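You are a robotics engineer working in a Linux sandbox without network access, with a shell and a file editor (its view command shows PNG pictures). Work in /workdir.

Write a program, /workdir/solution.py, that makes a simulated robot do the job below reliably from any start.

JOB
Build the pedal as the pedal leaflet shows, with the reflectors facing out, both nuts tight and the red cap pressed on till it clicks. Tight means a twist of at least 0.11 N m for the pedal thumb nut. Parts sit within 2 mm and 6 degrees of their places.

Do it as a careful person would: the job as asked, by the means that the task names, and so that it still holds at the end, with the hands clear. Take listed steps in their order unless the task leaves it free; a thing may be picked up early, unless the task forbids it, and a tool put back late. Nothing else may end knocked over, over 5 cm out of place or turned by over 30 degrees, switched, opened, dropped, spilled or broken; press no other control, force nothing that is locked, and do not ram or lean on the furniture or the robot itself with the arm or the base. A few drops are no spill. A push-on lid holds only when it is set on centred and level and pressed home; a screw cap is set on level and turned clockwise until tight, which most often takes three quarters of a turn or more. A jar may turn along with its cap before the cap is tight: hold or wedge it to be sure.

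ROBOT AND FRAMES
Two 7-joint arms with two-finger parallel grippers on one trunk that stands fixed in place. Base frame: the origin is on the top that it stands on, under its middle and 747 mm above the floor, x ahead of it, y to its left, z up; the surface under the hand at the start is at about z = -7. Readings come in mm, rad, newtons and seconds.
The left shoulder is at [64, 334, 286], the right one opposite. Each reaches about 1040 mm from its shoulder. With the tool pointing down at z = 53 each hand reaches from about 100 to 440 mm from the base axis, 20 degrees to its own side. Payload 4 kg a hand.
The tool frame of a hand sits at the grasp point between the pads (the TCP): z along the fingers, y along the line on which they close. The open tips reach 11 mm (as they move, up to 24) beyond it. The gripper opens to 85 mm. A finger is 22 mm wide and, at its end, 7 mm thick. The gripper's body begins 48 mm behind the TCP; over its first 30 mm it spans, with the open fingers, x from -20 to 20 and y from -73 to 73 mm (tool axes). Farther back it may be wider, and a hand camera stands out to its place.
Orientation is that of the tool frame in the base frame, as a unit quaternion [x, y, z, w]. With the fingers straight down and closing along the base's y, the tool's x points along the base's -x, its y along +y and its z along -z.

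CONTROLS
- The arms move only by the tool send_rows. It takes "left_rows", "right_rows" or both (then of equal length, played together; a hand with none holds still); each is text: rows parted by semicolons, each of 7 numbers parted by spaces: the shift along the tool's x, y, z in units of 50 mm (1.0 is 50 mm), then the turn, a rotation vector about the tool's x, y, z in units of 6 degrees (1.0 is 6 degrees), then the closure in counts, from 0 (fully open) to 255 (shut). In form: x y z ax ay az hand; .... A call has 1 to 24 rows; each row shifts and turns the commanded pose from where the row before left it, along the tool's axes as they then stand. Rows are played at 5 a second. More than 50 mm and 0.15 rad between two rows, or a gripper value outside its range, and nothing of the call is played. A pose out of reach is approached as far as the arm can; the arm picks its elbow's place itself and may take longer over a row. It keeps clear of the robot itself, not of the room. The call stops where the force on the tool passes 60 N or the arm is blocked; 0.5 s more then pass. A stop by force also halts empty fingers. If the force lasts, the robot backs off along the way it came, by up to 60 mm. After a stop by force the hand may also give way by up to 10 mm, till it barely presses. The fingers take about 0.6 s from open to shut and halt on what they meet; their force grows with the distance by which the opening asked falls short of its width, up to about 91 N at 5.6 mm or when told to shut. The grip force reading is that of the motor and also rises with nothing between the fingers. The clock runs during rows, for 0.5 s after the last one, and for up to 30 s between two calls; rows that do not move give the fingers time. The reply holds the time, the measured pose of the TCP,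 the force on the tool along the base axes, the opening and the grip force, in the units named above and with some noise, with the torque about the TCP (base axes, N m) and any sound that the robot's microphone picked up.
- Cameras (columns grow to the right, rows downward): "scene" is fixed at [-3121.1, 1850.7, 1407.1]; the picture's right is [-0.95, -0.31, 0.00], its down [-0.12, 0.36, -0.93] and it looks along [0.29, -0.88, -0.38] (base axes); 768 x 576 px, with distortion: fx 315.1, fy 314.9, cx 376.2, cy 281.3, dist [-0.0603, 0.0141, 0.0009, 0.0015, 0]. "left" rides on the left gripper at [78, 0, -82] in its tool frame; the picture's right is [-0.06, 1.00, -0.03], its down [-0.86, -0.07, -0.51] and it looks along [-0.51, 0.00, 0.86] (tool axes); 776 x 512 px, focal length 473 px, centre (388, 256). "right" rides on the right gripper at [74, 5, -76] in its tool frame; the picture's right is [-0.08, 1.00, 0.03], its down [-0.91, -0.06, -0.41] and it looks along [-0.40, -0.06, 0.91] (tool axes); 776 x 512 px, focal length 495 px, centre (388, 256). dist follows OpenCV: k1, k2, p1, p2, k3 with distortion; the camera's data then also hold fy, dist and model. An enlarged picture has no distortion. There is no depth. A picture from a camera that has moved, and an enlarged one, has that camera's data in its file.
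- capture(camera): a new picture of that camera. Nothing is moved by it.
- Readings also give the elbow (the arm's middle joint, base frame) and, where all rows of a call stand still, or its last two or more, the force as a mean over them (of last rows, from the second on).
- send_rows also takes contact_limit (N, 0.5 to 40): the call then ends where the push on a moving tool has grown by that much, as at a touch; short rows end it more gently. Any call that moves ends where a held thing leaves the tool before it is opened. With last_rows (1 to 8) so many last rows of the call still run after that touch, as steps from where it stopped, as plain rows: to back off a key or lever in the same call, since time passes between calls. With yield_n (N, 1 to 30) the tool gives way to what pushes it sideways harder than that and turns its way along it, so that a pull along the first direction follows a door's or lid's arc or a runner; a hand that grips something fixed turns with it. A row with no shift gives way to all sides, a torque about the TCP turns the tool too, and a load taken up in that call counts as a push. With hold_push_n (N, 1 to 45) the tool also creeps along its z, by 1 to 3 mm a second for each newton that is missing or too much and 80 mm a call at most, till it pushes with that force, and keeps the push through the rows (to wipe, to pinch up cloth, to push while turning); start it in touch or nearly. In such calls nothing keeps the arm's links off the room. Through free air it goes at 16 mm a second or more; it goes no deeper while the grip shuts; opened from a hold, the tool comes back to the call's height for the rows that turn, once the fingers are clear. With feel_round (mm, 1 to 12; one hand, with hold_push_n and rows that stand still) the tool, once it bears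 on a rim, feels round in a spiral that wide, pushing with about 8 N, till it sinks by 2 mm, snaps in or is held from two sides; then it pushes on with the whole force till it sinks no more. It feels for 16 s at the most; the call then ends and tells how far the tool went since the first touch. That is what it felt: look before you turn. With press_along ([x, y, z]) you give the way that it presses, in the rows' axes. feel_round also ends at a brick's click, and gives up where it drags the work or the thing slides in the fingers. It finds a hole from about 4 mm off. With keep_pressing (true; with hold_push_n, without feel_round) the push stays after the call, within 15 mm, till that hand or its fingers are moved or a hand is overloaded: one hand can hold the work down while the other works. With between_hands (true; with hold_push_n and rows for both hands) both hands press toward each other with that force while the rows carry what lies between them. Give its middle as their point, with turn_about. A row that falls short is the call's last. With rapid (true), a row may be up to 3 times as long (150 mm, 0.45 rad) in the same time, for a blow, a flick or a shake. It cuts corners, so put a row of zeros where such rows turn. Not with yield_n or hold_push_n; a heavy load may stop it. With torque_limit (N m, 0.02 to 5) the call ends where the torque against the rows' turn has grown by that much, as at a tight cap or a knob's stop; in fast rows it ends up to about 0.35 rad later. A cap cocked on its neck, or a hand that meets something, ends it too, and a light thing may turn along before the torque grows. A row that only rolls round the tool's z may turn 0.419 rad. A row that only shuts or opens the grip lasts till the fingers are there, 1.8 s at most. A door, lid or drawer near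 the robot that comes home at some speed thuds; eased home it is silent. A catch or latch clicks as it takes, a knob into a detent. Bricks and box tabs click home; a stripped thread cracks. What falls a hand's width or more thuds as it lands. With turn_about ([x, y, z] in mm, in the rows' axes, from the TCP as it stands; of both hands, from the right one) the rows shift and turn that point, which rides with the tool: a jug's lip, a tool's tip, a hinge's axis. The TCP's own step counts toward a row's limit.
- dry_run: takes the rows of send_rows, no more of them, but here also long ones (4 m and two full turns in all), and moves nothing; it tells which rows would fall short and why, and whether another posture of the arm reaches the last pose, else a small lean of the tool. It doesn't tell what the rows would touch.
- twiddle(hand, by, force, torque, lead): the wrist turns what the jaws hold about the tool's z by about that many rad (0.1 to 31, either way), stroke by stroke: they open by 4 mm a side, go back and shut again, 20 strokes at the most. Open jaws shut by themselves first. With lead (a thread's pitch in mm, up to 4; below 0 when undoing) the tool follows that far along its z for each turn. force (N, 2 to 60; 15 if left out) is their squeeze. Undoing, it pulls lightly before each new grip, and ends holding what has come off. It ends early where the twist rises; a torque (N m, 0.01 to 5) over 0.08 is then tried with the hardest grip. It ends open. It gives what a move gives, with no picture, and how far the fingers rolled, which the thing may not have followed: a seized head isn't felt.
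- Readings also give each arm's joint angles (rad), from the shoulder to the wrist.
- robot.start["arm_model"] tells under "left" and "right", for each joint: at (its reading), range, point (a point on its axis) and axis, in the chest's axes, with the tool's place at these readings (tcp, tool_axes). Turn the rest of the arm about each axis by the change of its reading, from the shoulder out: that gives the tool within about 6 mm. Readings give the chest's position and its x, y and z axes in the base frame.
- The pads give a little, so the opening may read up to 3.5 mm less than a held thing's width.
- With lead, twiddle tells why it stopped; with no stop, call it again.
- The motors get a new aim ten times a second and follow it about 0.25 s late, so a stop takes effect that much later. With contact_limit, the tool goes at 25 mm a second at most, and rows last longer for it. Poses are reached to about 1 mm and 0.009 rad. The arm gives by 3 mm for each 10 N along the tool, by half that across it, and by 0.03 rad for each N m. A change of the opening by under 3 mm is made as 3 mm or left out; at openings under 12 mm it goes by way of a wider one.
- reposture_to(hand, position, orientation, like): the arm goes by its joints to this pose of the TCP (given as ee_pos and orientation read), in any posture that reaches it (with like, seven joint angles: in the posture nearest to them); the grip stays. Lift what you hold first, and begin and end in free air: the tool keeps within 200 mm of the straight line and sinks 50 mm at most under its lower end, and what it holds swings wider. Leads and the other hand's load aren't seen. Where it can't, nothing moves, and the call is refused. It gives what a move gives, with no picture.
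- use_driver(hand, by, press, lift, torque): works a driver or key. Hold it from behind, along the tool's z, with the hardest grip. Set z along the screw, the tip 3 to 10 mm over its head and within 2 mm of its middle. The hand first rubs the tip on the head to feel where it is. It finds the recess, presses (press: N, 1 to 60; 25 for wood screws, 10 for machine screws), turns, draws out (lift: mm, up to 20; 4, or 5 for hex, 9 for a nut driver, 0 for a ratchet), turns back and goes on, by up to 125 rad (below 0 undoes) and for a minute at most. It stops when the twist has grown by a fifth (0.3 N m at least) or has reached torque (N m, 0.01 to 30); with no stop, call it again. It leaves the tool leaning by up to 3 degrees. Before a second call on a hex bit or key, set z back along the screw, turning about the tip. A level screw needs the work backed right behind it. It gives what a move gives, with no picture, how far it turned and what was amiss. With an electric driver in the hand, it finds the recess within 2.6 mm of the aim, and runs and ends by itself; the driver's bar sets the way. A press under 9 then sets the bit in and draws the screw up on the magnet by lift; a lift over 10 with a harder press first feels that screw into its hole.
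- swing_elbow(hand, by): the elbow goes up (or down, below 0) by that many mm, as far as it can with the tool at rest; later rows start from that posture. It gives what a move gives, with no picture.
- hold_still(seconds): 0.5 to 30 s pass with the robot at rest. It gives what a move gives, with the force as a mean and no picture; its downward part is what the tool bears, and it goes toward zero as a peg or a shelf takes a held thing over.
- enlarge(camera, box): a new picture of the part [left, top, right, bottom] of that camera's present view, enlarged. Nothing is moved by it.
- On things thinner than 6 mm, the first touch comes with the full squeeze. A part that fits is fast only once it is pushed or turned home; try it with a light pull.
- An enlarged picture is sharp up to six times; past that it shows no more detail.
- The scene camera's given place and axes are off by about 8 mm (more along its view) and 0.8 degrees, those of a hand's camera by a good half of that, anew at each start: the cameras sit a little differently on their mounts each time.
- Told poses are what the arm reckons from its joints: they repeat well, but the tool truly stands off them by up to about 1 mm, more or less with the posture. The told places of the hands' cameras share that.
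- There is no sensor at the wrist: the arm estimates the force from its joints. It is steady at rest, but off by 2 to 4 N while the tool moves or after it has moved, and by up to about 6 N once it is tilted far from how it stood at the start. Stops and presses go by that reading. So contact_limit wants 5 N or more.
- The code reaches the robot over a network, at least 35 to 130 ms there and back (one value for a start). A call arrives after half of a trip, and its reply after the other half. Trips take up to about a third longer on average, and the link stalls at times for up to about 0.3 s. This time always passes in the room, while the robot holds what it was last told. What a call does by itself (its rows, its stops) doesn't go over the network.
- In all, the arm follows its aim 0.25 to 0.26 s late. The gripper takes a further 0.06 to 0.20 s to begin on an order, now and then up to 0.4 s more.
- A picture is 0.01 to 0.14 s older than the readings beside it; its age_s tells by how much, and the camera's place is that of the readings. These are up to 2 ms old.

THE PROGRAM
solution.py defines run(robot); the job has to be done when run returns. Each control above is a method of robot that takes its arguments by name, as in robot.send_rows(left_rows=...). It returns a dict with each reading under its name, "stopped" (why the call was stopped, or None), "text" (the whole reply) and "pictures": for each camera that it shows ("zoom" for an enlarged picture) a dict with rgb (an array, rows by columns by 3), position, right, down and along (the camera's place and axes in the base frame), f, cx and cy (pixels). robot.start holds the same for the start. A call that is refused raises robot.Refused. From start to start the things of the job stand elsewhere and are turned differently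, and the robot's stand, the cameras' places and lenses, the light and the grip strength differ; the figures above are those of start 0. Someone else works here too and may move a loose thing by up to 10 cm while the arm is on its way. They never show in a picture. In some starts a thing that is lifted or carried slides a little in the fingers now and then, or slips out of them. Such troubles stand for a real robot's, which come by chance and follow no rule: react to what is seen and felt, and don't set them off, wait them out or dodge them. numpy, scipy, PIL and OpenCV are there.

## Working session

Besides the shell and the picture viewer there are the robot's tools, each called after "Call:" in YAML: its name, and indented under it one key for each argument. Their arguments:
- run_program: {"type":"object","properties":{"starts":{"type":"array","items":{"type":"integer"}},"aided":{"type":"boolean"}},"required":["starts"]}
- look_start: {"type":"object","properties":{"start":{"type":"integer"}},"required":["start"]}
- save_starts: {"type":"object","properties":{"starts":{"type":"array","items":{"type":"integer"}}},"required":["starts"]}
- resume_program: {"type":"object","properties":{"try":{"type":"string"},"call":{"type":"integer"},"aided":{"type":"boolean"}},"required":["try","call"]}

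Start 0 reads:
time_s: 0.0
left_ee_pos: [453.8, -74.2, 360.4]
left_orientation: [0.0, 1.0, 0.0, 0.0]
left_wrist_force: [0.0, 0.0, 0.0]
left_ft_torque: [0.0, 0.0, 0.0]
left_finger_gap: 85.2
left_gripper_force: 0.1
left_joint angles: [0.799, 0.646, 0.007, 0.771, -0.005, 1.724, 2.347]
left_elbow: [241.0, 152.0, 622.0]
right_ee_pos: [359.3, -534.8, 355.2]
right_orientation: [-0.001, 1.0, 0.0, 0.0]
right_wrist_force: [0.0, 0.0, 0.0]
right_ft_torque: [0.0, 0.0, 0.0]
right_finger_gap: 85.2
right_gripper_force: 0.2
right_joint angles: [-0.218, 0.119, 0.445, 1.585, -0.051, 1.449, -2.473]
right_elbow: [110.1, -347.0, 703.2]
chest position: [0.1, -0.1, 285.8]
chest axes: [[1.0, -0.0002, 0.0], [0.0002, 1.0, 0.0], [0.0, 0.0, 1.0]]
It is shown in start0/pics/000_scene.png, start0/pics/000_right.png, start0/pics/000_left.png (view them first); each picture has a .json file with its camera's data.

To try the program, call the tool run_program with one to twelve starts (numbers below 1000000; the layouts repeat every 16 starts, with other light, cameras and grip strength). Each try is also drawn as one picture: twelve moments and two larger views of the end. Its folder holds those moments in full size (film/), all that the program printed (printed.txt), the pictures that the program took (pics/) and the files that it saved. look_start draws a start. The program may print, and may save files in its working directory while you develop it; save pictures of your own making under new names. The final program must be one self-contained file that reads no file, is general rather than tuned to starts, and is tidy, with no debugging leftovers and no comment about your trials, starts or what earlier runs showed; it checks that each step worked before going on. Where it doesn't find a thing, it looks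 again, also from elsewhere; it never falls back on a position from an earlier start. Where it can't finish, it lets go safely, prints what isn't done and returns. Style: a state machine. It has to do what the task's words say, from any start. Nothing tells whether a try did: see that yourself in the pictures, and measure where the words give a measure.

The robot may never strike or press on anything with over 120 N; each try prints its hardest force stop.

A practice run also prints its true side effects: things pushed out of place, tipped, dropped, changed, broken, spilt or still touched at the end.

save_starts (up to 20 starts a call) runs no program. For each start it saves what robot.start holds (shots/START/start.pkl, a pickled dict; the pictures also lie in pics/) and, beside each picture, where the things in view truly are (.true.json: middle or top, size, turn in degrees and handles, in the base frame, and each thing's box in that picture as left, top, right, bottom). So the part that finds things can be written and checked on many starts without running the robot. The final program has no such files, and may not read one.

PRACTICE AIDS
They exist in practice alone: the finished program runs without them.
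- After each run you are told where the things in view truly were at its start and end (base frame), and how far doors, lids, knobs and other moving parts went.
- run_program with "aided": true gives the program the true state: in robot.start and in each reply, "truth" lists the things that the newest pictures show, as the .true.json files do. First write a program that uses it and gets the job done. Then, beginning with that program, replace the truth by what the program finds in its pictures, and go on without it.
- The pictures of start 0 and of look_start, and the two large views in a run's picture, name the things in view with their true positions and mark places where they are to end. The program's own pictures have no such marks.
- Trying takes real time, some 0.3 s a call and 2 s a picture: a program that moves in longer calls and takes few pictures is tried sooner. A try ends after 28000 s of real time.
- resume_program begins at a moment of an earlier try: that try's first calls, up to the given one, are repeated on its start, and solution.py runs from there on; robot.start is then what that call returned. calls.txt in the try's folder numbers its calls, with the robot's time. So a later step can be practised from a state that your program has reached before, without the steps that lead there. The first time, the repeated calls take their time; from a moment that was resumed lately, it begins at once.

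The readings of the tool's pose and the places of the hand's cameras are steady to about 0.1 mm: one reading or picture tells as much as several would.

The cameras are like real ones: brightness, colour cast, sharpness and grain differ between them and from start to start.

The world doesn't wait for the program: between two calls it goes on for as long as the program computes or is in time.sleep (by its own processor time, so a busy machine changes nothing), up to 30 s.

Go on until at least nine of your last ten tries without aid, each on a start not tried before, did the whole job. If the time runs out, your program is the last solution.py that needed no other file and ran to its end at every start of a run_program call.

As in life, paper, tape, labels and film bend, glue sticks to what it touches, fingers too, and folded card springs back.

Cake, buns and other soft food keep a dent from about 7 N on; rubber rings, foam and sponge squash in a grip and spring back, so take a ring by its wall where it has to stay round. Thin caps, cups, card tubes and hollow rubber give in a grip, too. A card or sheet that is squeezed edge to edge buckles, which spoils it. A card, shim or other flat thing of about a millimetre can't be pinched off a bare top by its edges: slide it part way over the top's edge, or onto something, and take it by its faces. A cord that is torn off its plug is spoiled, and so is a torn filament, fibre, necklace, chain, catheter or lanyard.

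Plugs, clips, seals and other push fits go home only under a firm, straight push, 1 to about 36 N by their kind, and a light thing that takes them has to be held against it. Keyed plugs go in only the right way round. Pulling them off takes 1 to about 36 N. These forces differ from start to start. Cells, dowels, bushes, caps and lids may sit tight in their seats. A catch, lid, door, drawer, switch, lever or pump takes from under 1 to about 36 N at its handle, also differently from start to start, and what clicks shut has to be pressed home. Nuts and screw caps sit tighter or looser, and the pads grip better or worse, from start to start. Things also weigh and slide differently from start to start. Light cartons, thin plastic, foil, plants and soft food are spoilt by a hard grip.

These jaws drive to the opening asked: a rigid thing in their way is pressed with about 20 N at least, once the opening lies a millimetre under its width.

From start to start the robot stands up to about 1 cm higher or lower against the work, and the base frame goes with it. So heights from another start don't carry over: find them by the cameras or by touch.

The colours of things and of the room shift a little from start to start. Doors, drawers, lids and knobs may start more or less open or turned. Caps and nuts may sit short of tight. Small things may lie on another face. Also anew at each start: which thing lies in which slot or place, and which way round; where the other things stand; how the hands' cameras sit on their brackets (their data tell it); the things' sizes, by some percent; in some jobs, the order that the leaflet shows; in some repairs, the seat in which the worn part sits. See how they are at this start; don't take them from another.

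```bash
cd /workdir; ls -laR . | head -50; cat start0/pics/*.json; nproc; free -g; python3 -c "import cv2, scipy, numpy; print(cv2.__version__, scipy.__version__, numpy.__version__)"
```

```text
.:
total 16
drwxr-xr-x  4 agent agent 4096 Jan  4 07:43 .
drwxr-xr-x 22 root  root  4096 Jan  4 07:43 ..
drwxr-xr-x  2 agent agent 4096 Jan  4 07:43 pics
drwxr-xr-x  3 agent agent 4096 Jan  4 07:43 start0

./pics:
total 8
drwxr-xr-x 2 agent agent 4096 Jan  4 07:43 .
drwxr-xr-x 4 agent agent 4096 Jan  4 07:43 ..

./start0:
total 12
drwxr-xr-x 3 agent agent 4096 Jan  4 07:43 .
drwxr-xr-x 4 agent agent 4096 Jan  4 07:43 ..
drwxr-xr-x 2 agent agent 4096 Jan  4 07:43 pics

./start0/pics:
total 1844
drwxr-xr-x 2 agent agent   4096 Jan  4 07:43 .
drwxr-xr-x 3 agent agent   4096 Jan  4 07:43 ..
-rw-r--r-- 1 agent agent    194 Jan  1  1970 000_left.json
-rw-r--r-- 1 agent agent 636738 Jan  1  1970 000_left.png
-rw-r--r-- 1 agent agent    197 Jan  1  1970 000_right.json
-rw-r--r-- 1 agent agent 493796 Jan  1  1970 000_right.png
-rw-r--r-- 1 agent agent    275 Jan  1  1970 000_scene.json
-rw-r--r-- 1 agent agent 732197 Jan  1  1970 000_scene.png
{"position": [375.7, -74.4, 443.3], "right": [0.0604, 0.9976, 0.0327], "down": [0.8604, -0.0687, 0.505], "along": [0.506, -0.0024, -0.8625], "f": 472.9, "cx": 388.0, "cy": 256.0, "age_s": 0.042}{"position": [285.7, -529.4, 431.5], "right": [0.0773, 0.9964, -0.0351], "down": [0.912, -0.0564, 0.4061], "along": [0.4027, -0.0634, -0.9131], "f": 494.6, "cx": 388.0, "cy": 256.0, "age_s": 0.027}{"position": [-3121.1, 1850.7, 1407.1], "right": [-0.9495, -0.3138, 0.0], "down": [-0.1186, 0.3589, -0.9258], "along": [0.2905, -0.879, -0.378], "f": 315.1, "cx": 376.2, "cy": 281.3, "fy": 314.9, "dist": [-0.0603, 0.0141, 0.0009, 0.0015, 0], "model": "radial", "age_s":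 0.04}2
               total        used        free      shared  buff/cache   available
Mem:               3           0           3           0           0           3
Swap:              0           0           0
4.12.0 1.16.1 2.3.5
```

View /workdir/start0/pics/000_scene.png

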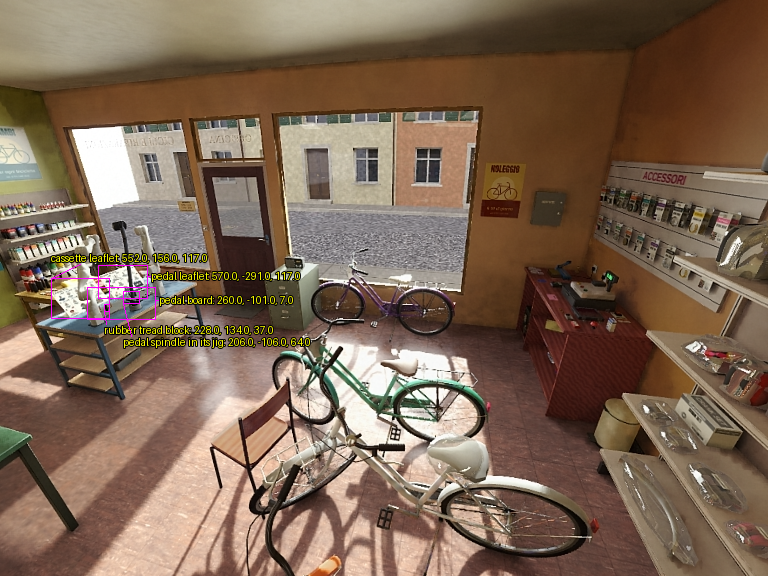

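View /workdir/start0/pics/000_right.png

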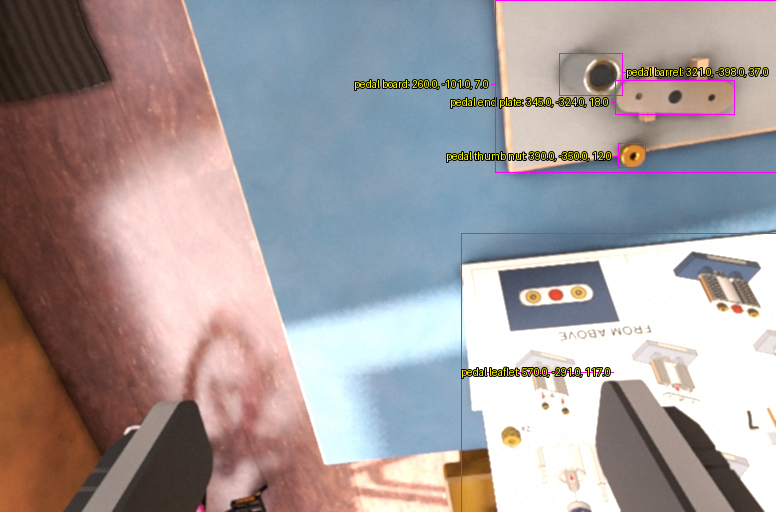

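View /workdir/start0/pics/000_left.png

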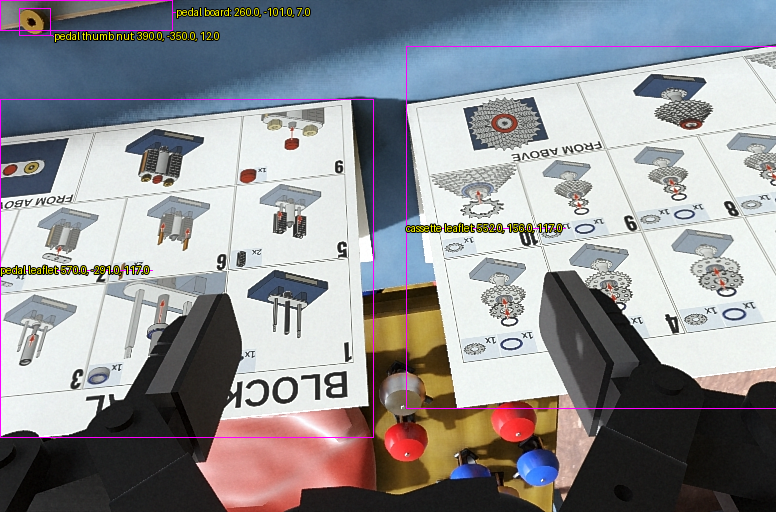

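Call:
save_starts:
  starts: [0,1,2,3,4,5,6,7,8,9,10,11,12,13,14,15]

```text
shots/0: start.pkl, pics/000_scene.true.json, pics/000_right.true.json, pics/000_left.true.json
shots/1: start.pkl, pics/000_scene.true.json, pics/000_right.true.json, pics/000_left.true.json
shots/2: start.pkl, pics/000_scene.true.json, pics/000_right.true.json, pics/000_left.true.json
shots/3: start.pkl, pics/000_scene.true.json, pics/000_right.true.json, pics/000_left.true.json
shots/4: start.pkl, pics/000_scene.true.json, pics/000_right.true.json, pics/000_left.true.json
shots/5: start.pkl, pics/000_scene.true.json, pics/000_right.true.json, pics/000_left.true.json
shots/6: start.pkl, pics/000_scene.true.json, pics/000_right.true.json, pics/000_left.true.json
shots/7: start.pkl, pics/000_scene.true.json, pics/000_right.true.json, pics/000_left.true.json
shots/8: start.pkl, pics/000_scene.true.json, pics/000_right.true.json, pics/000_left.true.json
shots/9: start.pkl, pics/000_scene.true.json, pics/000_right.true.json, pics/000_left.true.json
shots/10: start.pkl, pics/000_scene.true.json, pics/000_right.true.json, pics/000_left.true.json
shots/11: start.pkl, pics/000_scene.true.json, pics/000_right.true.json, pics/000_left.true.json
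shots/12: start.pkl, pics/000_scene.true.json, pics/000_right.true.json, pics/000_left.true.json
shots/13: start.pkl, pics/000_scene.true.json, pics/000_right.true.json, pics/000_left.true.json
shots/14: start.pkl, pics/000_scene.true.json, pics/000_right.true.json, pics/000_left.true.json
shots/15: start.pkl, pics/000_scene.true.json, pics/000_right.true.json, pics/000_left.true.json
```

```bash
cd /workdir; ls -R shots/0; for f in shots/0/pics/*.true.json; do echo $f; cat $f; echo; done; python3 -c "
import pickle
s=pickle.load(open('shots/0/start.pkl','rb'))
for k,v in s.items():
    if k!='pictures': print(k,':',v)
for k,v in s['pictures'].items(): print(k,{a:(b if a!='rgb' else b.shape) for a,b in v.items()})
"
```

```text
shots/0:
pics
start.pkl

shots/0/pics:
000_left.json
000_left.png
000_left.true.json
000_right.json
000_right.png
000_right.true.json
000_scene.json
000_scene.png
000_scene.true.json
shots/0/pics/000_left.true.json
{"time_s": 0.0, "things": [{"name": "pedal barrel", "centre": [321.0, -398.0, 37.0], "size": [25.0, 24.0, 63.0], "yaw": -140.0, "tilt": 0, "foot_top_z": [5.0, 68.0]}, {"name": "rubber tread block", "centre": [228.0, 134.0, 37.0], "size": [26.0, 20.0, 63.0], "yaw": -39.0, "tilt": 0, "foot_top_z": [5.0, 68.0]}, {"name": "pedal end plate", "centre": [345.0, -324.0, 18.0], "size": [87.0, 24.0, 3.0], "yaw": -96.0, "tilt": 0, "foot_top_z": [17.0, 20.0]}, {"name": "pedal thumb nut", "centre": [390.0, -350.0, 12.0], "size": [19.0, 19.0, 14.0], "yaw": 82.0, "tilt": 0, "foot_top_z": [5.0, 19.0], "box": [19, 8, 50, 35]}, {"name": "pedal leaflet", "centre": [570.0, -291.0, 117.0], "size": [392.0, 180.0, 247.0], "yaw": -88.0, "tilt": 0, "foot_top_z": [-7.0, 240.0], "box": [0, 99, 373, 437]}, {"name": "cassette leaflet", "centre": [552.0, 156.0, 117.0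], "size": [392.0, 180.0, 247.0], "yaw": -85.0, "tilt": 0, "foot_top_z": [-7.0, 240.0], "box": [406, 46, 776, 408]}, {"name": "pedal board", "centre": [260.0, -101.0, 7.0], "size": [713.0, 218.0, 28.0], "yaw": -85.0, "tilt": 0, "foot_top_z": [-7.0, 21.0], "box": [0, 0, 172, 30]}, {"name": "pedal spindle in its jig", "centre": [206.0, -106.0, 64.0], "size": [129.0, 89.0, 118.0], "yaw": -85.0, "tilt": 0, "foot_top_z": [5.0, 123.0]}]}
shots/0/pics/000_right.true.json
{"time_s": 0.0, "things": [{"name": "pedal barrel", "centre": [321.0, -398.0, 37.0], "size": [25.0, 24.0, 63.0], "yaw": -140.0, "tilt": 0, "foot_top_z": [5.0, 68.0], "box": [559, 53, 622, 95]}, {"name": "rubber tread block", "centre": [228.0, 134.0, 37.0], "size": [26.0, 20.0, 63.0], "yaw": -39.0, "tilt": 0, "foot_top_z": [5.0, 68.0]}, {"name": "pedal end plate", "centre": [345.0, -324.0, 18.0], "size": [87.0, 24.0, 3.0], "yaw": -96.0, "tilt": 0, "foot_top_z": [17.0, 20.0], "box": [615, 80, 734, 114]}, {"name": "pedal thumb nut", "centre": [390.0, -350.0, 12.0], "size": [19.0, 19.0, 14.0], "yaw": 82.0, "tilt": 0, "foot_top_z": [5.0, 19.0], "box": [618, 143, 645, 167]}, {"name": "pedal leaflet", "centre": [570.0, -291.0, 117.0], "size": [392.0, 180.0, 247.0], "yaw": -88.0, "tilt": 0, "foot_top_z": [-7.0, 240.0], "box": [461, 233, 776, 512]}, {"name": "cassette leaflet", "centre": [552.0, 156.0, 117.0], "size": [392.0, 180.0, 247.0], "yaw": -85.0, "tilt": 0, "foot_top_z": [-7.0, 240.0]}, {"name": "pedal board", "centre": [260.0, -101.0, 7.0], "size": [713.0, 218.0, 28.0], "yaw": -85.0, "tilt": 0, "foot_top_z": [-7.0, 21.0], "box": [495, 0, 776, 172]}, {"name": "pedal spindle in its jig", "centre": [206.0, -106.0, 64.0], "size": [129.0, 89.0, 118.0], "yaw": -85.0, "tilt": 0, "foot_top_z": [5.0, 123.0]}]}
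shots/0/pics/000_scene.true.json
{"time_s": 0.0, "things": [{"name": "pedal barrel", "centre": [321.0, -398.0, 37.0], "size": [25.0, 24.0, 63.0], "yaw": -140.0, "tilt": 0, "foot_top_z": [5.0, 68.0]}, {"name": "rubber tread block", "centre": [228.0, 134.0, 37.0], "size": [26.0, 20.0, 63.0], "yaw": -39.0, "tilt": 0, "foot_top_z": [5.0, 68.0], "box": [104, 304, 109, 311]}, {"name": "pedal end plate", "centre": [345.0, -324.0, 18.0], "size": [87.0, 24.0, 3.0], "yaw": -96.0, "tilt": 0, "foot_top_z": [17.0, 20.0]}, {"name": "pedal thumb nut", "centre": [390.0, -350.0, 12.0], "size": [19.0, 19.0, 14.0], "yaw": 82.0, "tilt": 0, "foot_top_z": [5.0, 19.0]}, {"name": "pedal leaflet", "centre": [570.0, -291.0, 117.0], "size": [392.0, 180.0, 247.0], "yaw": -88.0, "tilt": 0, "foot_top_z": [-7.0, 240.0], "box": [98, 265, 147, 298]}, {"name": "cassette leaflet", "centre": [552.0, 156.0, 117.0], "size": [392.0, 180.0, 247.0], "yaw": -85.0, "tilt": 0, "foot_top_z": [-7.0, 240.0], "box": [51, 278, 109, 318]}, {"name": "pedal board", "centre": [260.0, -101.0, 7.0], "size": [713.0, 218.0, 28.0], "yaw": -85.0, "tilt": 0, "foot_top_z": [-7.0, 21.0], "box": [87, 287, 155, 319]}, {"name": "pedal spindle in its jig", "centre": [206.0, -106.0, 64.0], "size": [129.0, 89.0, 118.0], "yaw": -85.0, "tilt": 0, "foot_top_z": [5.0, 123.0], "box": [123, 291, 139, 303]}]}
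stopped : None
text : time_s: 0.0
left_ee_pos: [453.8, -74.2, 360.4]
left_orientation: [0.0, 1.0, 0.0, 0.0]
left_wrist_force: [0.0, 0.0, 0.0]
left_ft_torque: [0.0, 0.0, 0.0]
left_finger_gap: 85.2
left_gripper_force: 0.1
left_joint angles: [0.799, 0.646, 0.007, 0.771, -0.005, 1.724, 2.347]
left_elbow: [241.0, 152.0, 622.0]
right_ee_pos: [359.3, -534.8, 355.2]
right_orientation: [-0.001, 1.0, 0.0, 0.0]
right_wrist_force: [0.0, 0.0, 0.0]
right_ft_torque: [0.0, 0.0, 0.0]
right_finger_gap: 85.2
right_gripper_force: 0.2
right_joint angles: [-0.218, 0.119, 0.445, 1.585, -0.051, 1.449, -2.473]
right_elbow: [110.1, -347.0, 703.2]
chest position: [0.1, -0.1, 285.8]
chest axes: [[1.0, -0.0002, 0.0], [0.0002, 1.0, 0.0], [0.0, 0.0, 1.0]]
time_s : 0.0
left_ee_pos : [453.8, -74.2, 360.4]
left_orientation : [0.0, 1.0, 0.0, 0.0]
left_wrist_force : [0.0, 0.0, 0.0]
left_ft_torque : [0.0, 0.0, 0.0]
left_finger_gap : 85.2
left_gripper_force : 0.1
left_joint angles : [0.799, 0.646, 0.007, 0.771, -0.005, 1.724, 2.347]
left_elbow : [241.0, 152.0, 622.0]
right_ee_pos : [359.3, -534.8, 355.2]
right_orientation : [-0.001, 1.0, 0.0, 0.0]
right_wrist_force : [0.0, 0.0, 0.0]
right_ft_torque : [0.0, 0.0, 0.0]
right_finger_gap : 85.2
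right_gripper_force : 0.2
right_joint angles : [-0.218, 0.119, 0.445, 1.585, -0.051, 1.449, -2.473]
right_elbow : [110.1, -347.0, 703.2]
chest position : [0.1, -0.1, 285.8]
chest axes : [[1.0, -0.0002, 0.0], [0.0002, 1.0, 0.0], [0.0, 0.0, 1.0]]
arm_model : {'left': {'at': [0.79849, 0.64612, 0.00733, 0.77091, -0.00471, 1.72404, 2.34817], 'range': [[-3.05433, 3.05433], [-2.19911, 2.19911], [-3.05433, 3.05433], [0.03491, 2.53073], [-3.05433, 3.05433], [-2.04204, 2.04204], [-3.05433, 3.05433]], 'point': [[60.0, 330.0, -128.3], [63.9, 333.8, 0.0], [156.8, 247.5, 168.0], [240.6, 152.3, 336.0], [380.6, 1.0, 367.9], [453.9, -73.8, 384.1], [453.8, -74.0, 216.7]], 'axis': [[0.0, 0.0, -1.0], [0.7164, 0.6977, 0.0], [0.4201, -0.4313, 0.7985], [0.7123, 0.7019, 0.0044], [0.6931, -0.7043, 0.1532], [0.7128, 0.7014, -0.0002], [0.0002, -0.0006, -1.0]], 'slides': [False, False, False, False, False, False, False], 'tcp': [453.8, -74.0, 74.6], 'tool_axes': [[-1.0, 0.0, -0.0002], [0.0, 1.0, -0.0006], [0.0002, -0.0006, -1.0]]}, 'right': {'at': [-0.21729, 0.11903, 0.44576, 1.58528, -0.05131, 1.44932, -2.47243], 'range': [[-3.05433, 3.05433], [-2.19911, 2.19911], [-3.05433, 3.05433], [0.03491, 2.53073], [-3.05433, 3.05433], [-2.04204, 2.04204], [-3.05433, 3.05433]], 'point': [[60.0, -330.0, -128.3], [58.8, -335.2, 0.0], [81.8, -346.9, 208.9], [110.1, -347.2, 417.5], [276.6, -470.1, 391.8], [359.4, -535.0, 379.0], [359.4, -534.8, 211.5]], 'axis': [[0.0, 0.0, 1.0], [0.2157, 0.9765, 0.0], [-0.1159, 0.0256, -0.9929], [0.6126, 0.7887, -0.0512], [-0.7801, 0.6138, 0.1215], [0.6183, 0.7859, -0.0002], [0.0004, -0.0001, 1.0]], 'slides': [False, False, False, False, False, False, False], 'tcp': [359.3, -534.8, 69.5], 'tool_axes': [[-1.0, -0.0026, 0.0004], [-0.0026, 1.0, 0.0001], [-0.0004, 0.0001, -1.0]]}}
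scene {'position': array([-3121.1,  1850.7,  1407.1]), 'right': array([-0.9495, -0.3138,  0.    ]), 'down': array([-0.1186,  0.3589, -0.9258]), 'along': array([ 0.2905, -0.879 , -0.378 ]), 'f': 315.1, 'cx': 376.2, 'cy': 281.3, 'fy': 314.9, 'dist': array([-0.0603,  0.0141,  0.0009,  0.0015,  0.    ]), 'model': 'radial', 'age_s': 0.04, 'rgb': (576, 768, 3)}
right {'position': array([ 285.7, -529.4,  431.5]), 'right': array([ 0.0773,  0.9964, -0.0351]), 'down': array([ 0.912 , -0.0564,  0.4061]), 'along': array([ 0.4027, -0.0634, -0.9131]), 'f': 494.6, 'cx': 388.0, 'cy': 256.0, 'age_s': 0.027, 'rgb': (512, 776, 3)}
left {'position': array([375.7, -74.4, 443.3]), 'right': array([0.0604, 0.9976, 0.0327]), 'down': array([ 0.8604, -0.0687,  0.505 ]), 'along': array([ 0.506 , -0.0024, -0.8625]), 'f': 472.9, 'cx': 388.0, 'cy': 256.0, 'age_s': 0.042, 'rgb': (512, 776, 3)}
```

```bash
cd /workdir; python3 -c "
import json,glob,pickle
for s in range(16):
    d={}
    for f in glob.glob(f'shots/{s}/pics/*.true.json'):
        t=json.load(open(f))
        t=t if isinstance(t,list) else t.get('things',t)
        for o in t:
            o=dict(o); o.pop('box',None)
            d[json.dumps(o)]=1
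    st=pickle.load(open(f'shots/{s}/start.pkl','rb'))
    print('=====',s,st['left_ee_pos'],st['left_orientation'],st['right_ee_pos'],st['right_orientation'])
    for k in sorted(d): print(k)
"
```

```text
===== 0 [453.8, -74.2, 360.4] [0.0, 1.0, 0.0, 0.0] [359.3, -534.8, 355.2] [-0.001, 1.0, 0.0, 0.0]
{"name": "cassette leaflet", "centre": [552.0, 156.0, 117.0], "size": [392.0, 180.0, 247.0], "yaw": -85.0, "tilt": 0, "foot_top_z": [-7.0, 240.0]}
{"name": "pedal barrel", "centre": [321.0, -398.0, 37.0], "size": [25.0, 24.0, 63.0], "yaw": -140.0, "tilt": 0, "foot_top_z": [5.0, 68.0]}
{"name": "pedal board", "centre": [260.0, -101.0, 7.0], "size": [713.0, 218.0, 28.0], "yaw": -85.0, "tilt": 0, "foot_top_z": [-7.0, 21.0]}
{"name": "pedal end plate", "centre": [345.0, -324.0, 18.0], "size": [87.0, 24.0, 3.0], "yaw": -96.0, "tilt": 0, "foot_top_z": [17.0, 20.0]}
{"name": "pedal leaflet", "centre": [570.0, -291.0, 117.0], "size": [392.0, 180.0, 247.0], "yaw": -88.0, "tilt": 0, "foot_top_z": [-7.0, 240.0]}
{"name": "pedal spindle in its jig", "centre": [206.0, -106.0, 64.0], "size": [129.0, 89.0, 118.0], "yaw": -85.0, "tilt": 0, "foot_top_z": [5.0, 123.0]}
{"name": "pedal thumb nut", "centre": [390.0, -350.0, 12.0], "size": [19.0, 19.0, 14.0], "yaw": 82.0, "tilt": 0, "foot_top_z": [5.0, 19.0]}
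{"name": "rubber tread block", "centre": [228.0, 134.0, 37.0], "size": [26.0, 20.0, 63.0], "yaw": -39.0, "tilt": 0, "foot_top_z": [5.0, 68.0]}
===== 1 [459.2, -20.8, 362.9] [0.001, 1.0, 0.0, 0.0] [434.5, -622.1, 263.4] [0.002, 1.0, 0.0, 0.0]
{"name": "bicycle bell", "centre": [759.0, -33.0, 46.0], "size": [55.0, 55.0, 58.0], "yaw": -18.0, "tilt": 0, "foot_top_z": [17.0, 75.0]}
{"name": "cassette leaflet", "centre": [569.0, 182.0, 124.0], "size": [402.0, 184.0, 254.0], "yaw": -87.0, "tilt": 0, "foot_top_z": [-3.0, 251.0]}
{"name": "pedal board", "centre": [268.0, -63.0, 10.0], "size": [672.0, 205.0, 26.0], "yaw": -87.0, "tilt": 0, "foot_top_z": [-3.0, 23.0]}
{"name": "pedal leaflet", "centre": [559.0, -255.0, 124.0], "size": [402.0, 184.0, 254.0], "yaw": -87.0, "tilt": 0, "foot_top_z": [-3.0, 251.0]}
{"name": "pedal spindle in its jig", "centre": [216.0, -66.0, 64.0], "size": [121.0, 84.0, 111.0], "yaw": -87.0, "tilt": 0, "foot_top_z": [8.0, 120.0]}
{"name": "pedal thumb nut", "centre": [418.0, -186.0, 4.0], "size": [18.0, 18.0, 13.0], "yaw": 86.0, "tilt": 0, "foot_top_z": [-3.0, 10.0]}
===== 2 [433.2, 154.6, 270.4] [0.0, 1.0, 0.0, 0.0] [423.0, -180.8, 271.2] [0.0, 1.0, 0.0, 0.0]
{"name": "cassette leaflet", "centre": [609.0, 312.0, 123.0], "size": [414.0, 190.0, 261.0], "yaw": -90.0, "tilt": 0, "foot_top_z": [-8.0, 253.0]}
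{"name": "pedal board", "centre": [294.0, 84.0, 5.0], "size": [666.0, 203.0, 26.0], "yaw": -90.0, "tilt": 0, "foot_top_z": [-8.0, 18.0]}
{"name": "pedal end plate", "centre": [345.0, -131.0, 15.0], "size": [81.0, 22.0, 3.0], "yaw": -95.0, "tilt": 0, "foot_top_z": [14.0, 17.0]}
{"name": "pedal leaflet", "centre": [615.0, -169.0, 123.0], "size": [414.0, 190.0, 261.0], "yaw": -90.0, "tilt": 0, "foot_top_z": [-8.0, 253.0]}
{"name": "pedal spindle in its jig", "centre": [243.0, 84.0, 58.0], "size": [120.0, 83.0, 110.0], "yaw": -90.0, "tilt": 0, "foot_top_z": [3.0, 113.0]}
===== 3 [441.8, 125.6, 336.2] [0.001, 1.0, 0.0, 0.001] [360.9, -285.0, 335.4] [0.0, 1.0, 0.0, 0.0]
{"name": "cassette leaflet", "centre": [556.0, 249.0, 123.0], "size": [397.0, 182.0, 251.0], "yaw": -84.0, "tilt": 0, "foot_top_z": [-3.0, 248.0]}
{"name": "pedal board", "centre": [268.0, -12.0, 11.0], "size": [717.0, 219.0, 28.0], "yaw": -84.0, "tilt": 0, "foot_top_z": [-3.0, 25.0]}
{"name": "pedal end plate", "centre": [352.0, -229.0, 23.0], "size": [88.0, 24.0, 3.0], "yaw": 112.0, "tilt": 0, "foot_top_z": [21.0, 24.0]}
{"name": "pedal leaflet", "centre": [546.0, -244.0, 123.0], "size": [397.0, 182.0, 251.0], "yaw": -77.0, "tilt": 0, "foot_top_z": [-3.0, 248.0]}
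{"name": "pedal spindle in its jig", "centre": [213.0, -18.0, 69.0], "size": [129.0, 90.0, 119.0], "yaw": -84.0, "tilt": 0, "foot_top_z": [9.0, 128.0]}
{"name": "pedal thumb nut", "centre": [308.0, -234.0, 16.0], "size": [19.0, 19.0, 14.0], "yaw": 97.0, "tilt": 0, "foot_top_z": [9.0, 23.0]}
{"name": "rubber tread block", "centre": [292.0, -152.0, 41.0], "size": [26.0, 20.0, 64.0], "yaw": -177.0, "tilt": 0, "foot_top_z": [9.0, 73.0]}
===== 4 [372.0, -57.6, 271.6] [0.001, 1.0, 0.0, 0.0] [442.6, -634.1, 264.3] [-0.001, 1.0, 0.001, -0.001]
{"name": "cassette leaflet", "centre": [586.0, 147.0, 123.0], "size": [410.0, 188.0, 259.0], "yaw": -93.0, "tilt": 0, "foot_top_z": [-7.0, 252.0]}
{"name": "pedal board", "centre": [263.0, -69.0, 7.0], "size": [699.0, 214.0, 27.0], "yaw": -93.0, "tilt": 0, "foot_top_z": [-7.0, 20.0]}
{"name": "pedal end plate", "centre": [313.0, -293.0, 18.0], "size": [86.0, 23.0, 3.0], "yaw": 87.0, "tilt": 0, "foot_top_z": [16.0, 19.0]}
{"name": "pedal leaflet", "centre": [538.0, -325.0, 123.0], "size": [410.0, 188.0, 259.0], "yaw": -88.0, "tilt": 0, "foot_top_z": [-7.0, 252.0]}
{"name": "pedal reflector", "centre": [303.0, 101.0, 35.0], "size": [3.0, 12.0, 60.0], "yaw": 85.0, "tilt": 0, "foot_top_z": [5.0, 65.0]}
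{"name": "pedal spindle in its jig", "centre": [209.0, -66.0, 63.0], "size": [126.0, 87.0, 116.0], "yaw": -93.0, "tilt": 0, "foot_top_z": [5.0, 120.0]}
{"name": "pedal thumb nut", "centre": [263.0, -237.0, 11.0], "size": [18.0, 18.0, 14.0], "yaw": 95.0, "tilt": 0, "foot_top_z": [5.0, 18.0]}
===== 5 [367.3, 81.2, 346.0] [0.0, 1.0, 0.0, 0.0] [416.9, -195.7, 267.4] [0.0, 1.0, 0.001, 0.001]
{"name": "cassette leaflet", "centre": [598.0, 221.0, 128.0], "size": [428.0, 196.0, 270.0], "yaw": -93.0, "tilt": 0, "foot_top_z": [-7.0, 264.0]}
{"name": "pedal board", "centre": [272.0, 8.0, 6.0], "size": [673.0, 206.0, 26.0], "yaw": -93.0, "tilt": 0, "foot_top_z": [-7.0, 19.0]}
{"name": "pedal end plate", "centre": [316.0, -211.0, 17.0], "size": [82.0, 22.0, 3.0], "yaw": 91.0, "tilt": 0, "foot_top_z": [16.0, 18.0]}
{"name": "pedal leaflet", "centre": [505.0, -293.0, 128.0], "size": [428.0, 196.0, 270.0], "yaw": -92.0, "tilt": 0, "foot_top_z": [-7.0, 264.0]}
{"name": "pedal reflector", "centre": [309.0, 251.0, 33.0], "size": [3.0, 11.0, 58.0], "yaw": 81.0, "tilt": 0, "foot_top_z": [4.0, 62.0]}
{"name": "pedal reflector", "centre": [315.0, 198.0, 33.0], "size": [3.0, 11.0, 58.0], "yaw": 78.0, "tilt": 0, "foot_top_z": [4.0, 62.0]}
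{"name": "pedal spindle in its jig", "centre": [221.0, 11.0, 60.0], "size": [121.0, 84.0, 111.0], "yaw": -93.0, "tilt": 0, "foot_top_z": [4.0, 116.0]}
{"name": "rubber tread block", "centre": [380.0, 219.0, 34.0], "size": [25.0, 19.0, 60.0], "yaw": 57.0, "tilt": 0, "foot_top_z": [4.0, 64.0]}
===== 6 [457.8, 47.4, 361.2] [0.0, 1.0, -0.001, 0.001] [487.1, -485.5, 309.7] [0.0, 1.0, 0.0, 0.0]
{"name": "cassette leaflet", "centre": [646.0, 187.0, 133.0], "size": [439.0, 201.0, 277.0], "yaw": -97.0, "tilt": 0, "foot_top_z": [-6.0, 271.0]}
{"name": "pedal board", "centre": [308.0, -6.0, 8.0], "size": [700.0, 214.0, 27.0], "yaw": -97.0, "tilt": 0, "foot_top_z": [-6.0, 21.0]}
{"name": "pedal end plate", "centre": [338.0, -238.0, 19.0], "size": [86.0, 23.0, 3.0], "yaw": 76.0, "tilt": 0, "foot_top_z": [17.0, 20.0]}
{"name": "pedal leaflet", "centre": [545.0, -294.0, 133.0], "size": [439.0, 201.0, 277.0], "yaw": -97.0, "tilt": 0, "foot_top_z": [-6.0, 271.0]}
{"name": "pedal spindle in its jig", "centre": [255.0, 0.0, 64.0], "size": [126.0, 87.0, 116.0], "yaw": -97.0, "tilt": 0, "foot_top_z": [6.0, 122.0]}
{"name": "pedal thumb nut", "centre": [410.0, -213.0, 1.0], "size": [18.0, 18.0, 14.0], "yaw": 60.0, "tilt": 0, "foot_top_z": [-6.0, 8.0]}
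{"name": "rubber tread block", "centre": [456.0, 159.0, 25.0], "size": [26.0, 19.0, 62.0], "yaw": -167.0, "tilt": 0, "foot_top_z": [-6.0, 56.0]}
===== 7 [476.3, 503.4, 347.5] [0.001, 1.0, 0.0, 0.001] [375.3, 31.0, 305.9] [0.001, 1.0, -0.001, 0.0]
{"name": "cassette leaflet", "centre": [612.0, 417.0, 125.0], "size": [405.0, 186.0, 256.0], "yaw": -93.0, "tilt": 0, "foot_top_z": [-2.0, 253.0]}
{"name": "pedal board", "centre": [287.0, 203.0, 11.0], "size": [678.0, 207.0, 26.0], "yaw": -93.0, "tilt": 0, "foot_top_z": [-2.0, 24.0]}
{"name": "pedal end plate", "centre": [339.0, -17.0, 22.0], "size": [83.0, 23.0, 3.0], "yaw": 96.0, "tilt": 0, "foot_top_z": [20.0, 23.0]}
{"name": "pedal leaflet", "centre": [535.0, -153.0, 125.0], "size": [405.0, 186.0, 256.0], "yaw": -101.0, "tilt": 0, "foot_top_z": [-2.0, 253.0]}
{"name": "pedal spindle in its jig", "centre": [235.0, 205.0, 65.0], "size": [122.0, 85.0, 112.0], "yaw": -93.0, "tilt": 0, "foot_top_z": [9.0, 121.0]}
{"name": "rubber tread block", "centre": [208.0, 386.0, 39.0], "size": [25.0, 19.0, 60.0], "yaw": 40.0, "tilt": 0, "foot_top_z": [9.0, 69.0]}
{"name": "rubber tread block", "centre": [277.0, 414.0, 39.0], "size": [25.0, 19.0, 60.0], "yaw": -136.0, "tilt": 0, "foot_top_z": [9.0, 69.0]}
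===== 8 [373.9, -40.1, 336.1] [0.0, 1.0, 0.0, 0.0] [411.6, -602.7, 286.7] [0.0, 1.0, 0.0, 0.0]
{"name": "cassette leaflet", "centre": [583.0, 153.0, 123.0], "size": [408.0, 187.0, 258.0], "yaw": -92.0, "tilt": 0, "foot_top_z": [-6.0, 252.0]}
{"name": "pedal board", "centre": [260.0, -64.0, 7.0], "size": [670.0, 205.0, 26.0], "yaw": -92.0, "tilt": 0, "foot_top_z": [-6.0, 20.0]}
{"name": "pedal end plate", "centre": [306.0, -276.0, 18.0], "size": [82.0, 22.0, 3.0], "yaw": -108.0, "tilt": 0, "foot_top_z": [17.0, 19.0]}
{"name": "pedal leaflet", "centre": [515.0, -352.0, 123.0], "size": [408.0, 187.0, 258.0], "yaw": -83.0, "tilt": 0, "foot_top_z": [-6.0, 252.0]}
{"name": "pedal spindle in its jig", "centre": [209.0, -62.0, 61.0], "size": [121.0, 84.0, 111.0], "yaw": -92.0, "tilt": 0, "foot_top_z": [5.0, 116.0]}
{"name": "rubber tread block", "centre": [323.0, 113.0, 35.0], "size": [25.0, 19.0, 60.0], "yaw": 78.0, "tilt": 0, "foot_top_z": [5.0, 65.0]}
===== 9 [459.9, 10.5, 360.4] [-0.001, 1.0, -0.001, 0.001] [359.5, -286.7, 359.9] [0.0, 1.0, 0.0, 0.0]
{"name": "cassette leaflet", "centre": [586.0, 136.0, 130.0], "size": [430.0, 197.0, 272.0], "yaw": -95.0, "tilt": 0, "foot_top_z": [-6.0, 266.0]}
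{"name": "dust cap", "centre": [362.0, -305.0, 1.0], "size": [17.0, 17.0, 13.0], "yaw": 135.0, "tilt": 0, "foot_top_z": [-6.0, 7.0]}
{"name": "pedal barrel", "centre": [224.0, -300.0, 36.0], "size": [24.0, 23.0, 61.0], "yaw": 41.0, "tilt": 0, "foot_top_z": [6.0, 67.0]}
{"name": "pedal board", "centre": [253.0, -66.0, 7.0], "size": [687.0, 210.0, 27.0], "yaw": -95.0, "tilt": 0, "foot_top_z": [-6.0, 21.0]}
{"name": "pedal end plate", "centre": [290.0, -287.0, 18.0], "size": [84.0, 23.0, 3.0], "yaw": -87.0, "tilt": 0, "foot_top_z": [17.0, 20.0]}
{"name": "pedal leaflet", "centre": [515.0, -321.0, 130.0], "size": [430.0, 197.0, 272.0], "yaw": -97.0, "tilt": 0, "foot_top_z": [-6.0, 266.0]}
{"name": "pedal spindle in its jig", "centre": [201.0, -61.0, 62.0], "size": [124.0, 86.0, 114.0], "yaw": -95.0, "tilt": 0, "foot_top_z": [6.0, 119.0]}
{"name": "pedal thumb nut", "centre": [248.0, -222.0, 12.0], "size": [18.0, 18.0, 13.0], "yaw": 113.0, "tilt": 0, "foot_top_z": [6.0, 19.0]}
{"name": "rubber tread block", "centre": [113.0, 93.0, 25.0], "size": [25.0, 19.0, 61.0], "yaw": -111.0, "tilt": 0, "foot_top_z": [-6.0, 55.0]}
{"name": "rubber tread block", "centre": [379.0, -175.0, 25.0], "size": [25.0, 19.0, 61.0], "yaw": 152.0, "tilt": 0, "foot_top_z": [-6.0, 55.0]}
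===== 10 [364.1, 94.2, 341.1] [0.0, 1.0, 0.0, 0.0] [498.1, -217.4, 283.9] [0.0, 1.0, 0.0, 0.001]
{"name": "cassette leaflet", "centre": [595.0, 245.0, 114.0], "size": [390.0, 179.0, 246.0], "yaw": -90.0, "tilt": 0, "foot_top_z": [-9.0, 237.0]}
{"name": "pedal board", "centre": [280.0, 17.0, 4.0], "size": [718.0, 219.0, 28.0], "yaw": -90.0, "tilt": 0, "foot_top_z": [-9.0, 18.0]}
{"name": "pedal end plate", "centre": [344.0, -210.0, 16.0], "size": [88.0, 24.0, 3.0], "yaw": 95.0, "tilt": 0, "foot_top_z": [14.0, 17.0]}
{"name": "pedal leaflet", "centre": [572.0, -254.0, 114.0], "size": [390.0, 179.0, 246.0], "yaw": -94.0, "tilt": 0, "foot_top_z": [-9.0, 237.0]}
{"name": "pedal reflector", "centre": [305.0, 322.0, 33.0], "size": [4.0, 12.0, 62.0], "yaw": 88.0, "tilt": 0, "foot_top_z": [2.0, 64.0]}
{"name": "pedal reflector", "centre": [306.0, 206.0, 33.0], "size": [4.0, 12.0, 62.0], "yaw": 89.0, "tilt": 0, "foot_top_z": [2.0, 64.0]}
{"name": "pedal spindle in its jig", "centre": [226.0, 17.0, 62.0], "size": [130.0, 90.0, 119.0], "yaw": -90.0, "tilt": 0, "foot_top_z": [2.0, 121.0]}
{"name": "pedal thumb nut", "centre": [438.0, -80.0, -2.0], "size": [19.0, 19.0, 14.0], "yaw": 160.0, "tilt": 0, "foot_top_z": [-9.0, 4.0]}
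{"name": "rubber tread block", "centre": [263.0, 225.0, 34.0], "size": [26.0, 20.0, 64.0], "yaw": 110.0, "tilt": 0, "foot_top_z": [2.0, 66.0]}
===== 11 [403.5, 220.5, 317.0] [-0.001, 1.0, 0.001, -0.001] [443.0, -123.8, 265.3] [0.0, 1.0, 0.0, 0.0]
{"name": "cassette leaflet", "centre": [588.0, 284.0, 119.0], "size": [408.0, 187.0, 258.0], "yaw": -92.0, "tilt": 0, "foot_top_z": [-9.0, 248.0]}
{"name": "pedal board", "centre": [268.0, 63.0, 4.0], "size": [681.0, 208.0, 26.0], "yaw": -92.0, "tilt": 0, "foot_top_z": [-9.0, 17.0]}
{"name": "pedal leaflet", "centre": [531.0, -237.0, 119.0], "size": [408.0, 187.0, 258.0], "yaw": -96.0, "tilt": 0, "foot_top_z": [-9.0, 248.0]}
{"name": "pedal reflector", "centre": [297.0, 222.0, 31.0], "size": [3.0, 11.0, 59.0], "yaw": 103.0, "tilt": 0, "foot_top_z": [2.0, 61.0]}
{"name": "pedal reflector", "centre": [303.0, 343.0, 31.0], "size": [3.0, 11.0, 59.0], "yaw": 80.0, "tilt": 0, "foot_top_z": [2.0, 61.0]}
{"name": "pedal spindle in its jig", "centre": [216.0, 64.0, 58.0], "size": [123.0, 85.0, 113.0], "yaw": -92.0, "tilt": 0, "foot_top_z": [2.0, 115.0]}
{"name": "rubber tread block", "centre": [150.0, 317.0, 21.0], "size": [25.0, 19.0, 61.0], "yaw": -172.0, "tilt": 0, "foot_top_z": [-9.0, 51.0]}
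===== 12 [458.7, -36.2, 364.1] [0.0, 1.0, -0.001, 0.001] [359.8, -513.9, 358.3] [0.0, 1.0, 0.0, 0.0]
{"name": "bicycle bell", "centre": [774.0, -89.0, 46.0], "size": [54.0, 54.0, 57.0], "yaw": 30.0, "tilt": 0, "foot_top_z": [17.0, 74.0]}
{"name": "cassette leaflet", "centre": [565.0, 156.0, 125.0], "size": [404.0, 185.0, 255.0], "yaw": -92.0, "tilt": 0, "foot_top_z": [-3.0, 252.0]}
{"name": "pedal board", "centre": [241.0, -61.0, 11.0], "size": [695.0, 212.0, 27.0], "yaw": -92.0, "tilt": 0, "foot_top_z": [-3.0, 24.0]}
{"name": "pedal end plate", "centre": [295.0, -283.0, 22.0], "size": [85.0, 23.0, 3.0], "yaw": -89.0, "tilt": 0, "foot_top_z": [20.0, 23.0]}
{"name": "pedal leaflet", "centre": [501.0, -310.0, 125.0], "size": [404.0, 185.0, 255.0], "yaw": -90.0, "tilt": 0, "foot_top_z": [-3.0, 252.0]}
{"name": "pedal spindle in its jig", "centre": [188.0, -58.0, 66.0], "size": [125.0, 87.0, 115.0], "yaw": -92.0, "tilt": 0, "foot_top_z": [9.0, 124.0]}
{"name": "pedal thumb nut", "centre": [307.0, -351.0, 16.0], "size": [18.0, 18.0, 14.0], "yaw": -138.0, "tilt": 0, "foot_top_z": [9.0, 22.0]}
{"name": "rubber tread block", "centre": [99.0, 25.0, 28.0], "size": [25.0, 19.0, 62.0], "yaw": 100.0, "tilt": 0, "foot_top_z": [-3.0, 59.0]}
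===== 13 [540.3, -56.5, 296.6] [-0.002, 1.0, 0.001, 0.0] [478.2, -442.7, 349.7] [-0.002, 1.0, -0.003, 0.001]
{"name": "bicycle bell lever", "centre": [775.0, 36.0, 42.0], "handles": [[777.0, 32.0, 43.0]], "moves": "turns", "axis": [0.0, 0.0, 1.0], "pivot": [758.0, 62.0, 43.0], "now": -0.0, "shut_open": [0.0, 35.0]}
{"name": "bicycle bell", "centre": [758.0, -18.0, 41.0], "size": [52.0, 52.0, 55.0], "yaw": -41.0, "tilt": 0, "foot_top_z": [14.0, 69.0]}
{"name": "bicycle bell", "centre": [758.0, 62.0, 41.0], "size": [52.0, 52.0, 55.0], "yaw": -58.0, "tilt": 0, "foot_top_z": [14.0, 69.0]}
{"name": "bicycle bell", "centre": [890.0, -3.0, 41.0], "size": [52.0, 52.0, 55.0], "yaw": -28.0, "tilt": 0, "foot_top_z": [14.0, 69.0]}
{"name": "cassette leaflet", "centre": [569.0, 214.0, 119.0], "size": [395.0, 181.0, 250.0], "yaw": -87.0, "tilt": 0, "foot_top_z": [-6.0, 244.0]}
{"name": "pedal board", "centre": [266.0, -29.0, 7.0], "size": [697.0, 213.0, 27.0], "yaw": -87.0, "tilt": 0, "foot_top_z": [-6.0, 21.0]}
{"name": "pedal end plate", "centre": [339.0, -249.0, 18.0], "size": [85.0, 23.0, 3.0], "yaw": -103.0, "tilt": 0, "foot_top_z": [17.0, 20.0]}
{"name": "pedal leaflet", "centre": [583.0, -236.0, 119.0], "size": [395.0, 181.0, 250.0], "yaw": -92.0, "tilt": 0, "foot_top_z": [-6.0, 244.0]}
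{"name": "pedal spindle in its jig", "centre": [213.0, -32.0, 63.0], "size": [126.0, 87.0, 115.0], "yaw": -87.0, "tilt": 0, "foot_top_z": [5.0, 121.0]}
{"name": "pedal thumb nut", "centre": [377.0, -236.0, 12.0], "size": [18.0, 18.0, 14.0], "yaw": 122.0, "tilt": 0, "foot_top_z": [5.0, 19.0]}
{"name": "rubber tread block", "centre": [294.0, 211.0, 36.0], "size": [26.0, 19.0, 62.0], "yaw": -178.0, "tilt": 0, "foot_top_z": [5.0, 67.0]}
===== 14 [427.7, 168.8, 277.4] [0.0, 1.0, 0.001, 0.0] [438.4, -140.3, 298.3] [0.0, 1.0, 0.0, 0.0]
{"name": "bicycle bell", "centre": [796.0, 55.0, 44.0], "size": [58.0, 58.0, 62.0], "yaw": -39.0, "tilt": 0, "foot_top_z": [13.0, 75.0]}
{"name": "cassette leaflet", "centre": [619.0, 270.0, 125.0], "size": [417.0, 191.0, 263.0], "yaw": -95.0, "tilt": 0, "foot_top_z": [-7.0, 257.0]}
{"name": "dust cap", "centre": [412.0, -171.0, 0.0], "size": [17.0, 17.0, 13.0], "yaw": -61.0, "tilt": 0, "foot_top_z": [-7.0, 6.0]}
{"name": "pedal board", "centre": [288.0, 65.0, 6.0], "size": [672.0, 205.0, 26.0], "yaw": -95.0, "tilt": 0, "foot_top_z": [-7.0, 19.0]}
{"name": "pedal end plate", "centre": [332.0, -151.0, 17.0], "size": [82.0, 22.0, 3.0], "yaw": -107.0, "tilt": 0, "foot_top_z": [16.0, 19.0]}
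{"name": "pedal leaflet", "centre": [565.0, -219.0, 125.0], "size": [417.0, 191.0, 263.0], "yaw": -101.0, "tilt": 0, "foot_top_z": [-7.0, 257.0]}
{"name": "pedal spindle in its jig", "centre": [237.0, 69.0, 60.0], "size": [121.0, 84.0, 111.0], "yaw": -95.0, "tilt": 0, "foot_top_z": [5.0, 116.0]}
{"name": "rubber tread block", "centre": [351.0, 273.0, 34.0], "size": [25.0, 19.0, 60.0], "yaw": 97.0, "tilt": 0, "foot_top_z": [5.0, 64.0]}
{"name": "rubber tread block", "centre": [396.0, 271.0, 34.0], "size": [25.0, 19.0, 60.0], "yaw": -92.0, "tilt": 0, "foot_top_z": [5.0, 64.0]}
===== 15 [455.0, -69.6, 364.9] [-0.002, 1.0, -0.001, -0.001] [440.7, -523.5, 345.4] [0.001, 1.0, 0.0, 0.0]
{"name": "cassette leaflet", "centre": [581.0, 4.0, 136.0], "size": [435.0, 199.0, 275.0], "yaw": -91.0, "tilt": 0, "foot_top_z": [-1.0, 274.0]}
{"name": "pedal barrel", "centre": [259.0, -444.0, 41.0], "size": [24.0, 23.0, 61.0], "yaw": -91.0, "tilt": 0, "foot_top_z": [10.0, 71.0]}
{"name": "pedal board", "centre": [264.0, -221.0, 12.0], "size": [685.0, 209.0, 27.0], "yaw": -91.0, "tilt": 0, "foot_top_z": [-1.0, 26.0]}
{"name": "pedal leaflet", "centre": [532.0, -517.0, 136.0], "size": [435.0, 199.0, 275.0], "yaw": -94.0, "tilt": 0, "foot_top_z": [-1.0, 274.0]}
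{"name": "pedal spindle in its jig", "centre": [211.0, -220.0, 67.0], "size": [124.0, 86.0, 113.0], "yaw": -91.0, "tilt": 0, "foot_top_z": [10.0, 124.0]}
{"name": "pedal thumb nut", "centre": [377.0, -426.0, 6.0], "size": [18.0, 18.0, 13.0], "yaw": 156.0, "tilt": 0, "foot_top_z": [-1.0, 12.0]}
{"name": "rubber tread block", "centre": [362.0, -40.0, 41.0], "size": [25.0, 19.0, 61.0], "yaw": 91.0, "tilt": 0, "foot_top_z": [10.0, 71.0]}
```

```bash
cd /workdir; mkdir -p v; cat > mont.py <<'E'
import sys,cv2,numpy as np
def mont(files,out,cols=2,scale=1.0,rot=False):
    ims=[cv2.imread(f) if isinstance(f,str) else f for f in files]
    if rot: ims=[i[::-1,::-1] for i in ims]
    ims=[cv2.resize(i,None,fx=scale,fy=scale,interpolation=cv2.INTER_AREA if scale<1 else cv2.INTER_CUBIC) for i in ims]
    h=max(i.shape[0] for i in ims);w=max(i.shape[1] for i in ims)
    rows=(len(ims)+cols-1)//cols
    M=np.zeros((rows*h,cols*w,3),np.uint8)
    for k,i in enumerate(ims):
        r,c=divmod(k,cols);M[r*h:r*h+i.shape[0],c*w:c*w+i.shape[1]]=i
        if isinstance(files[k],str): cv2.putText(M,'/'.join(files[k].split('/')[-3:]),(c*w+4,r*h+14),0,0.45,(0,255,255),1)
    cv2.imwrite(out,M)
if __name__=='__main__':
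    mont(sys.argv[5:],sys.argv[1],int(sys.argv[2]),float(sys.argv[3]),sys.argv[4]=='1')
E
python3 mont.py v/a.png 2 1 1 shots/{5,9,10}/pics/000_{left,right}.png
```

```text
(no output)
```

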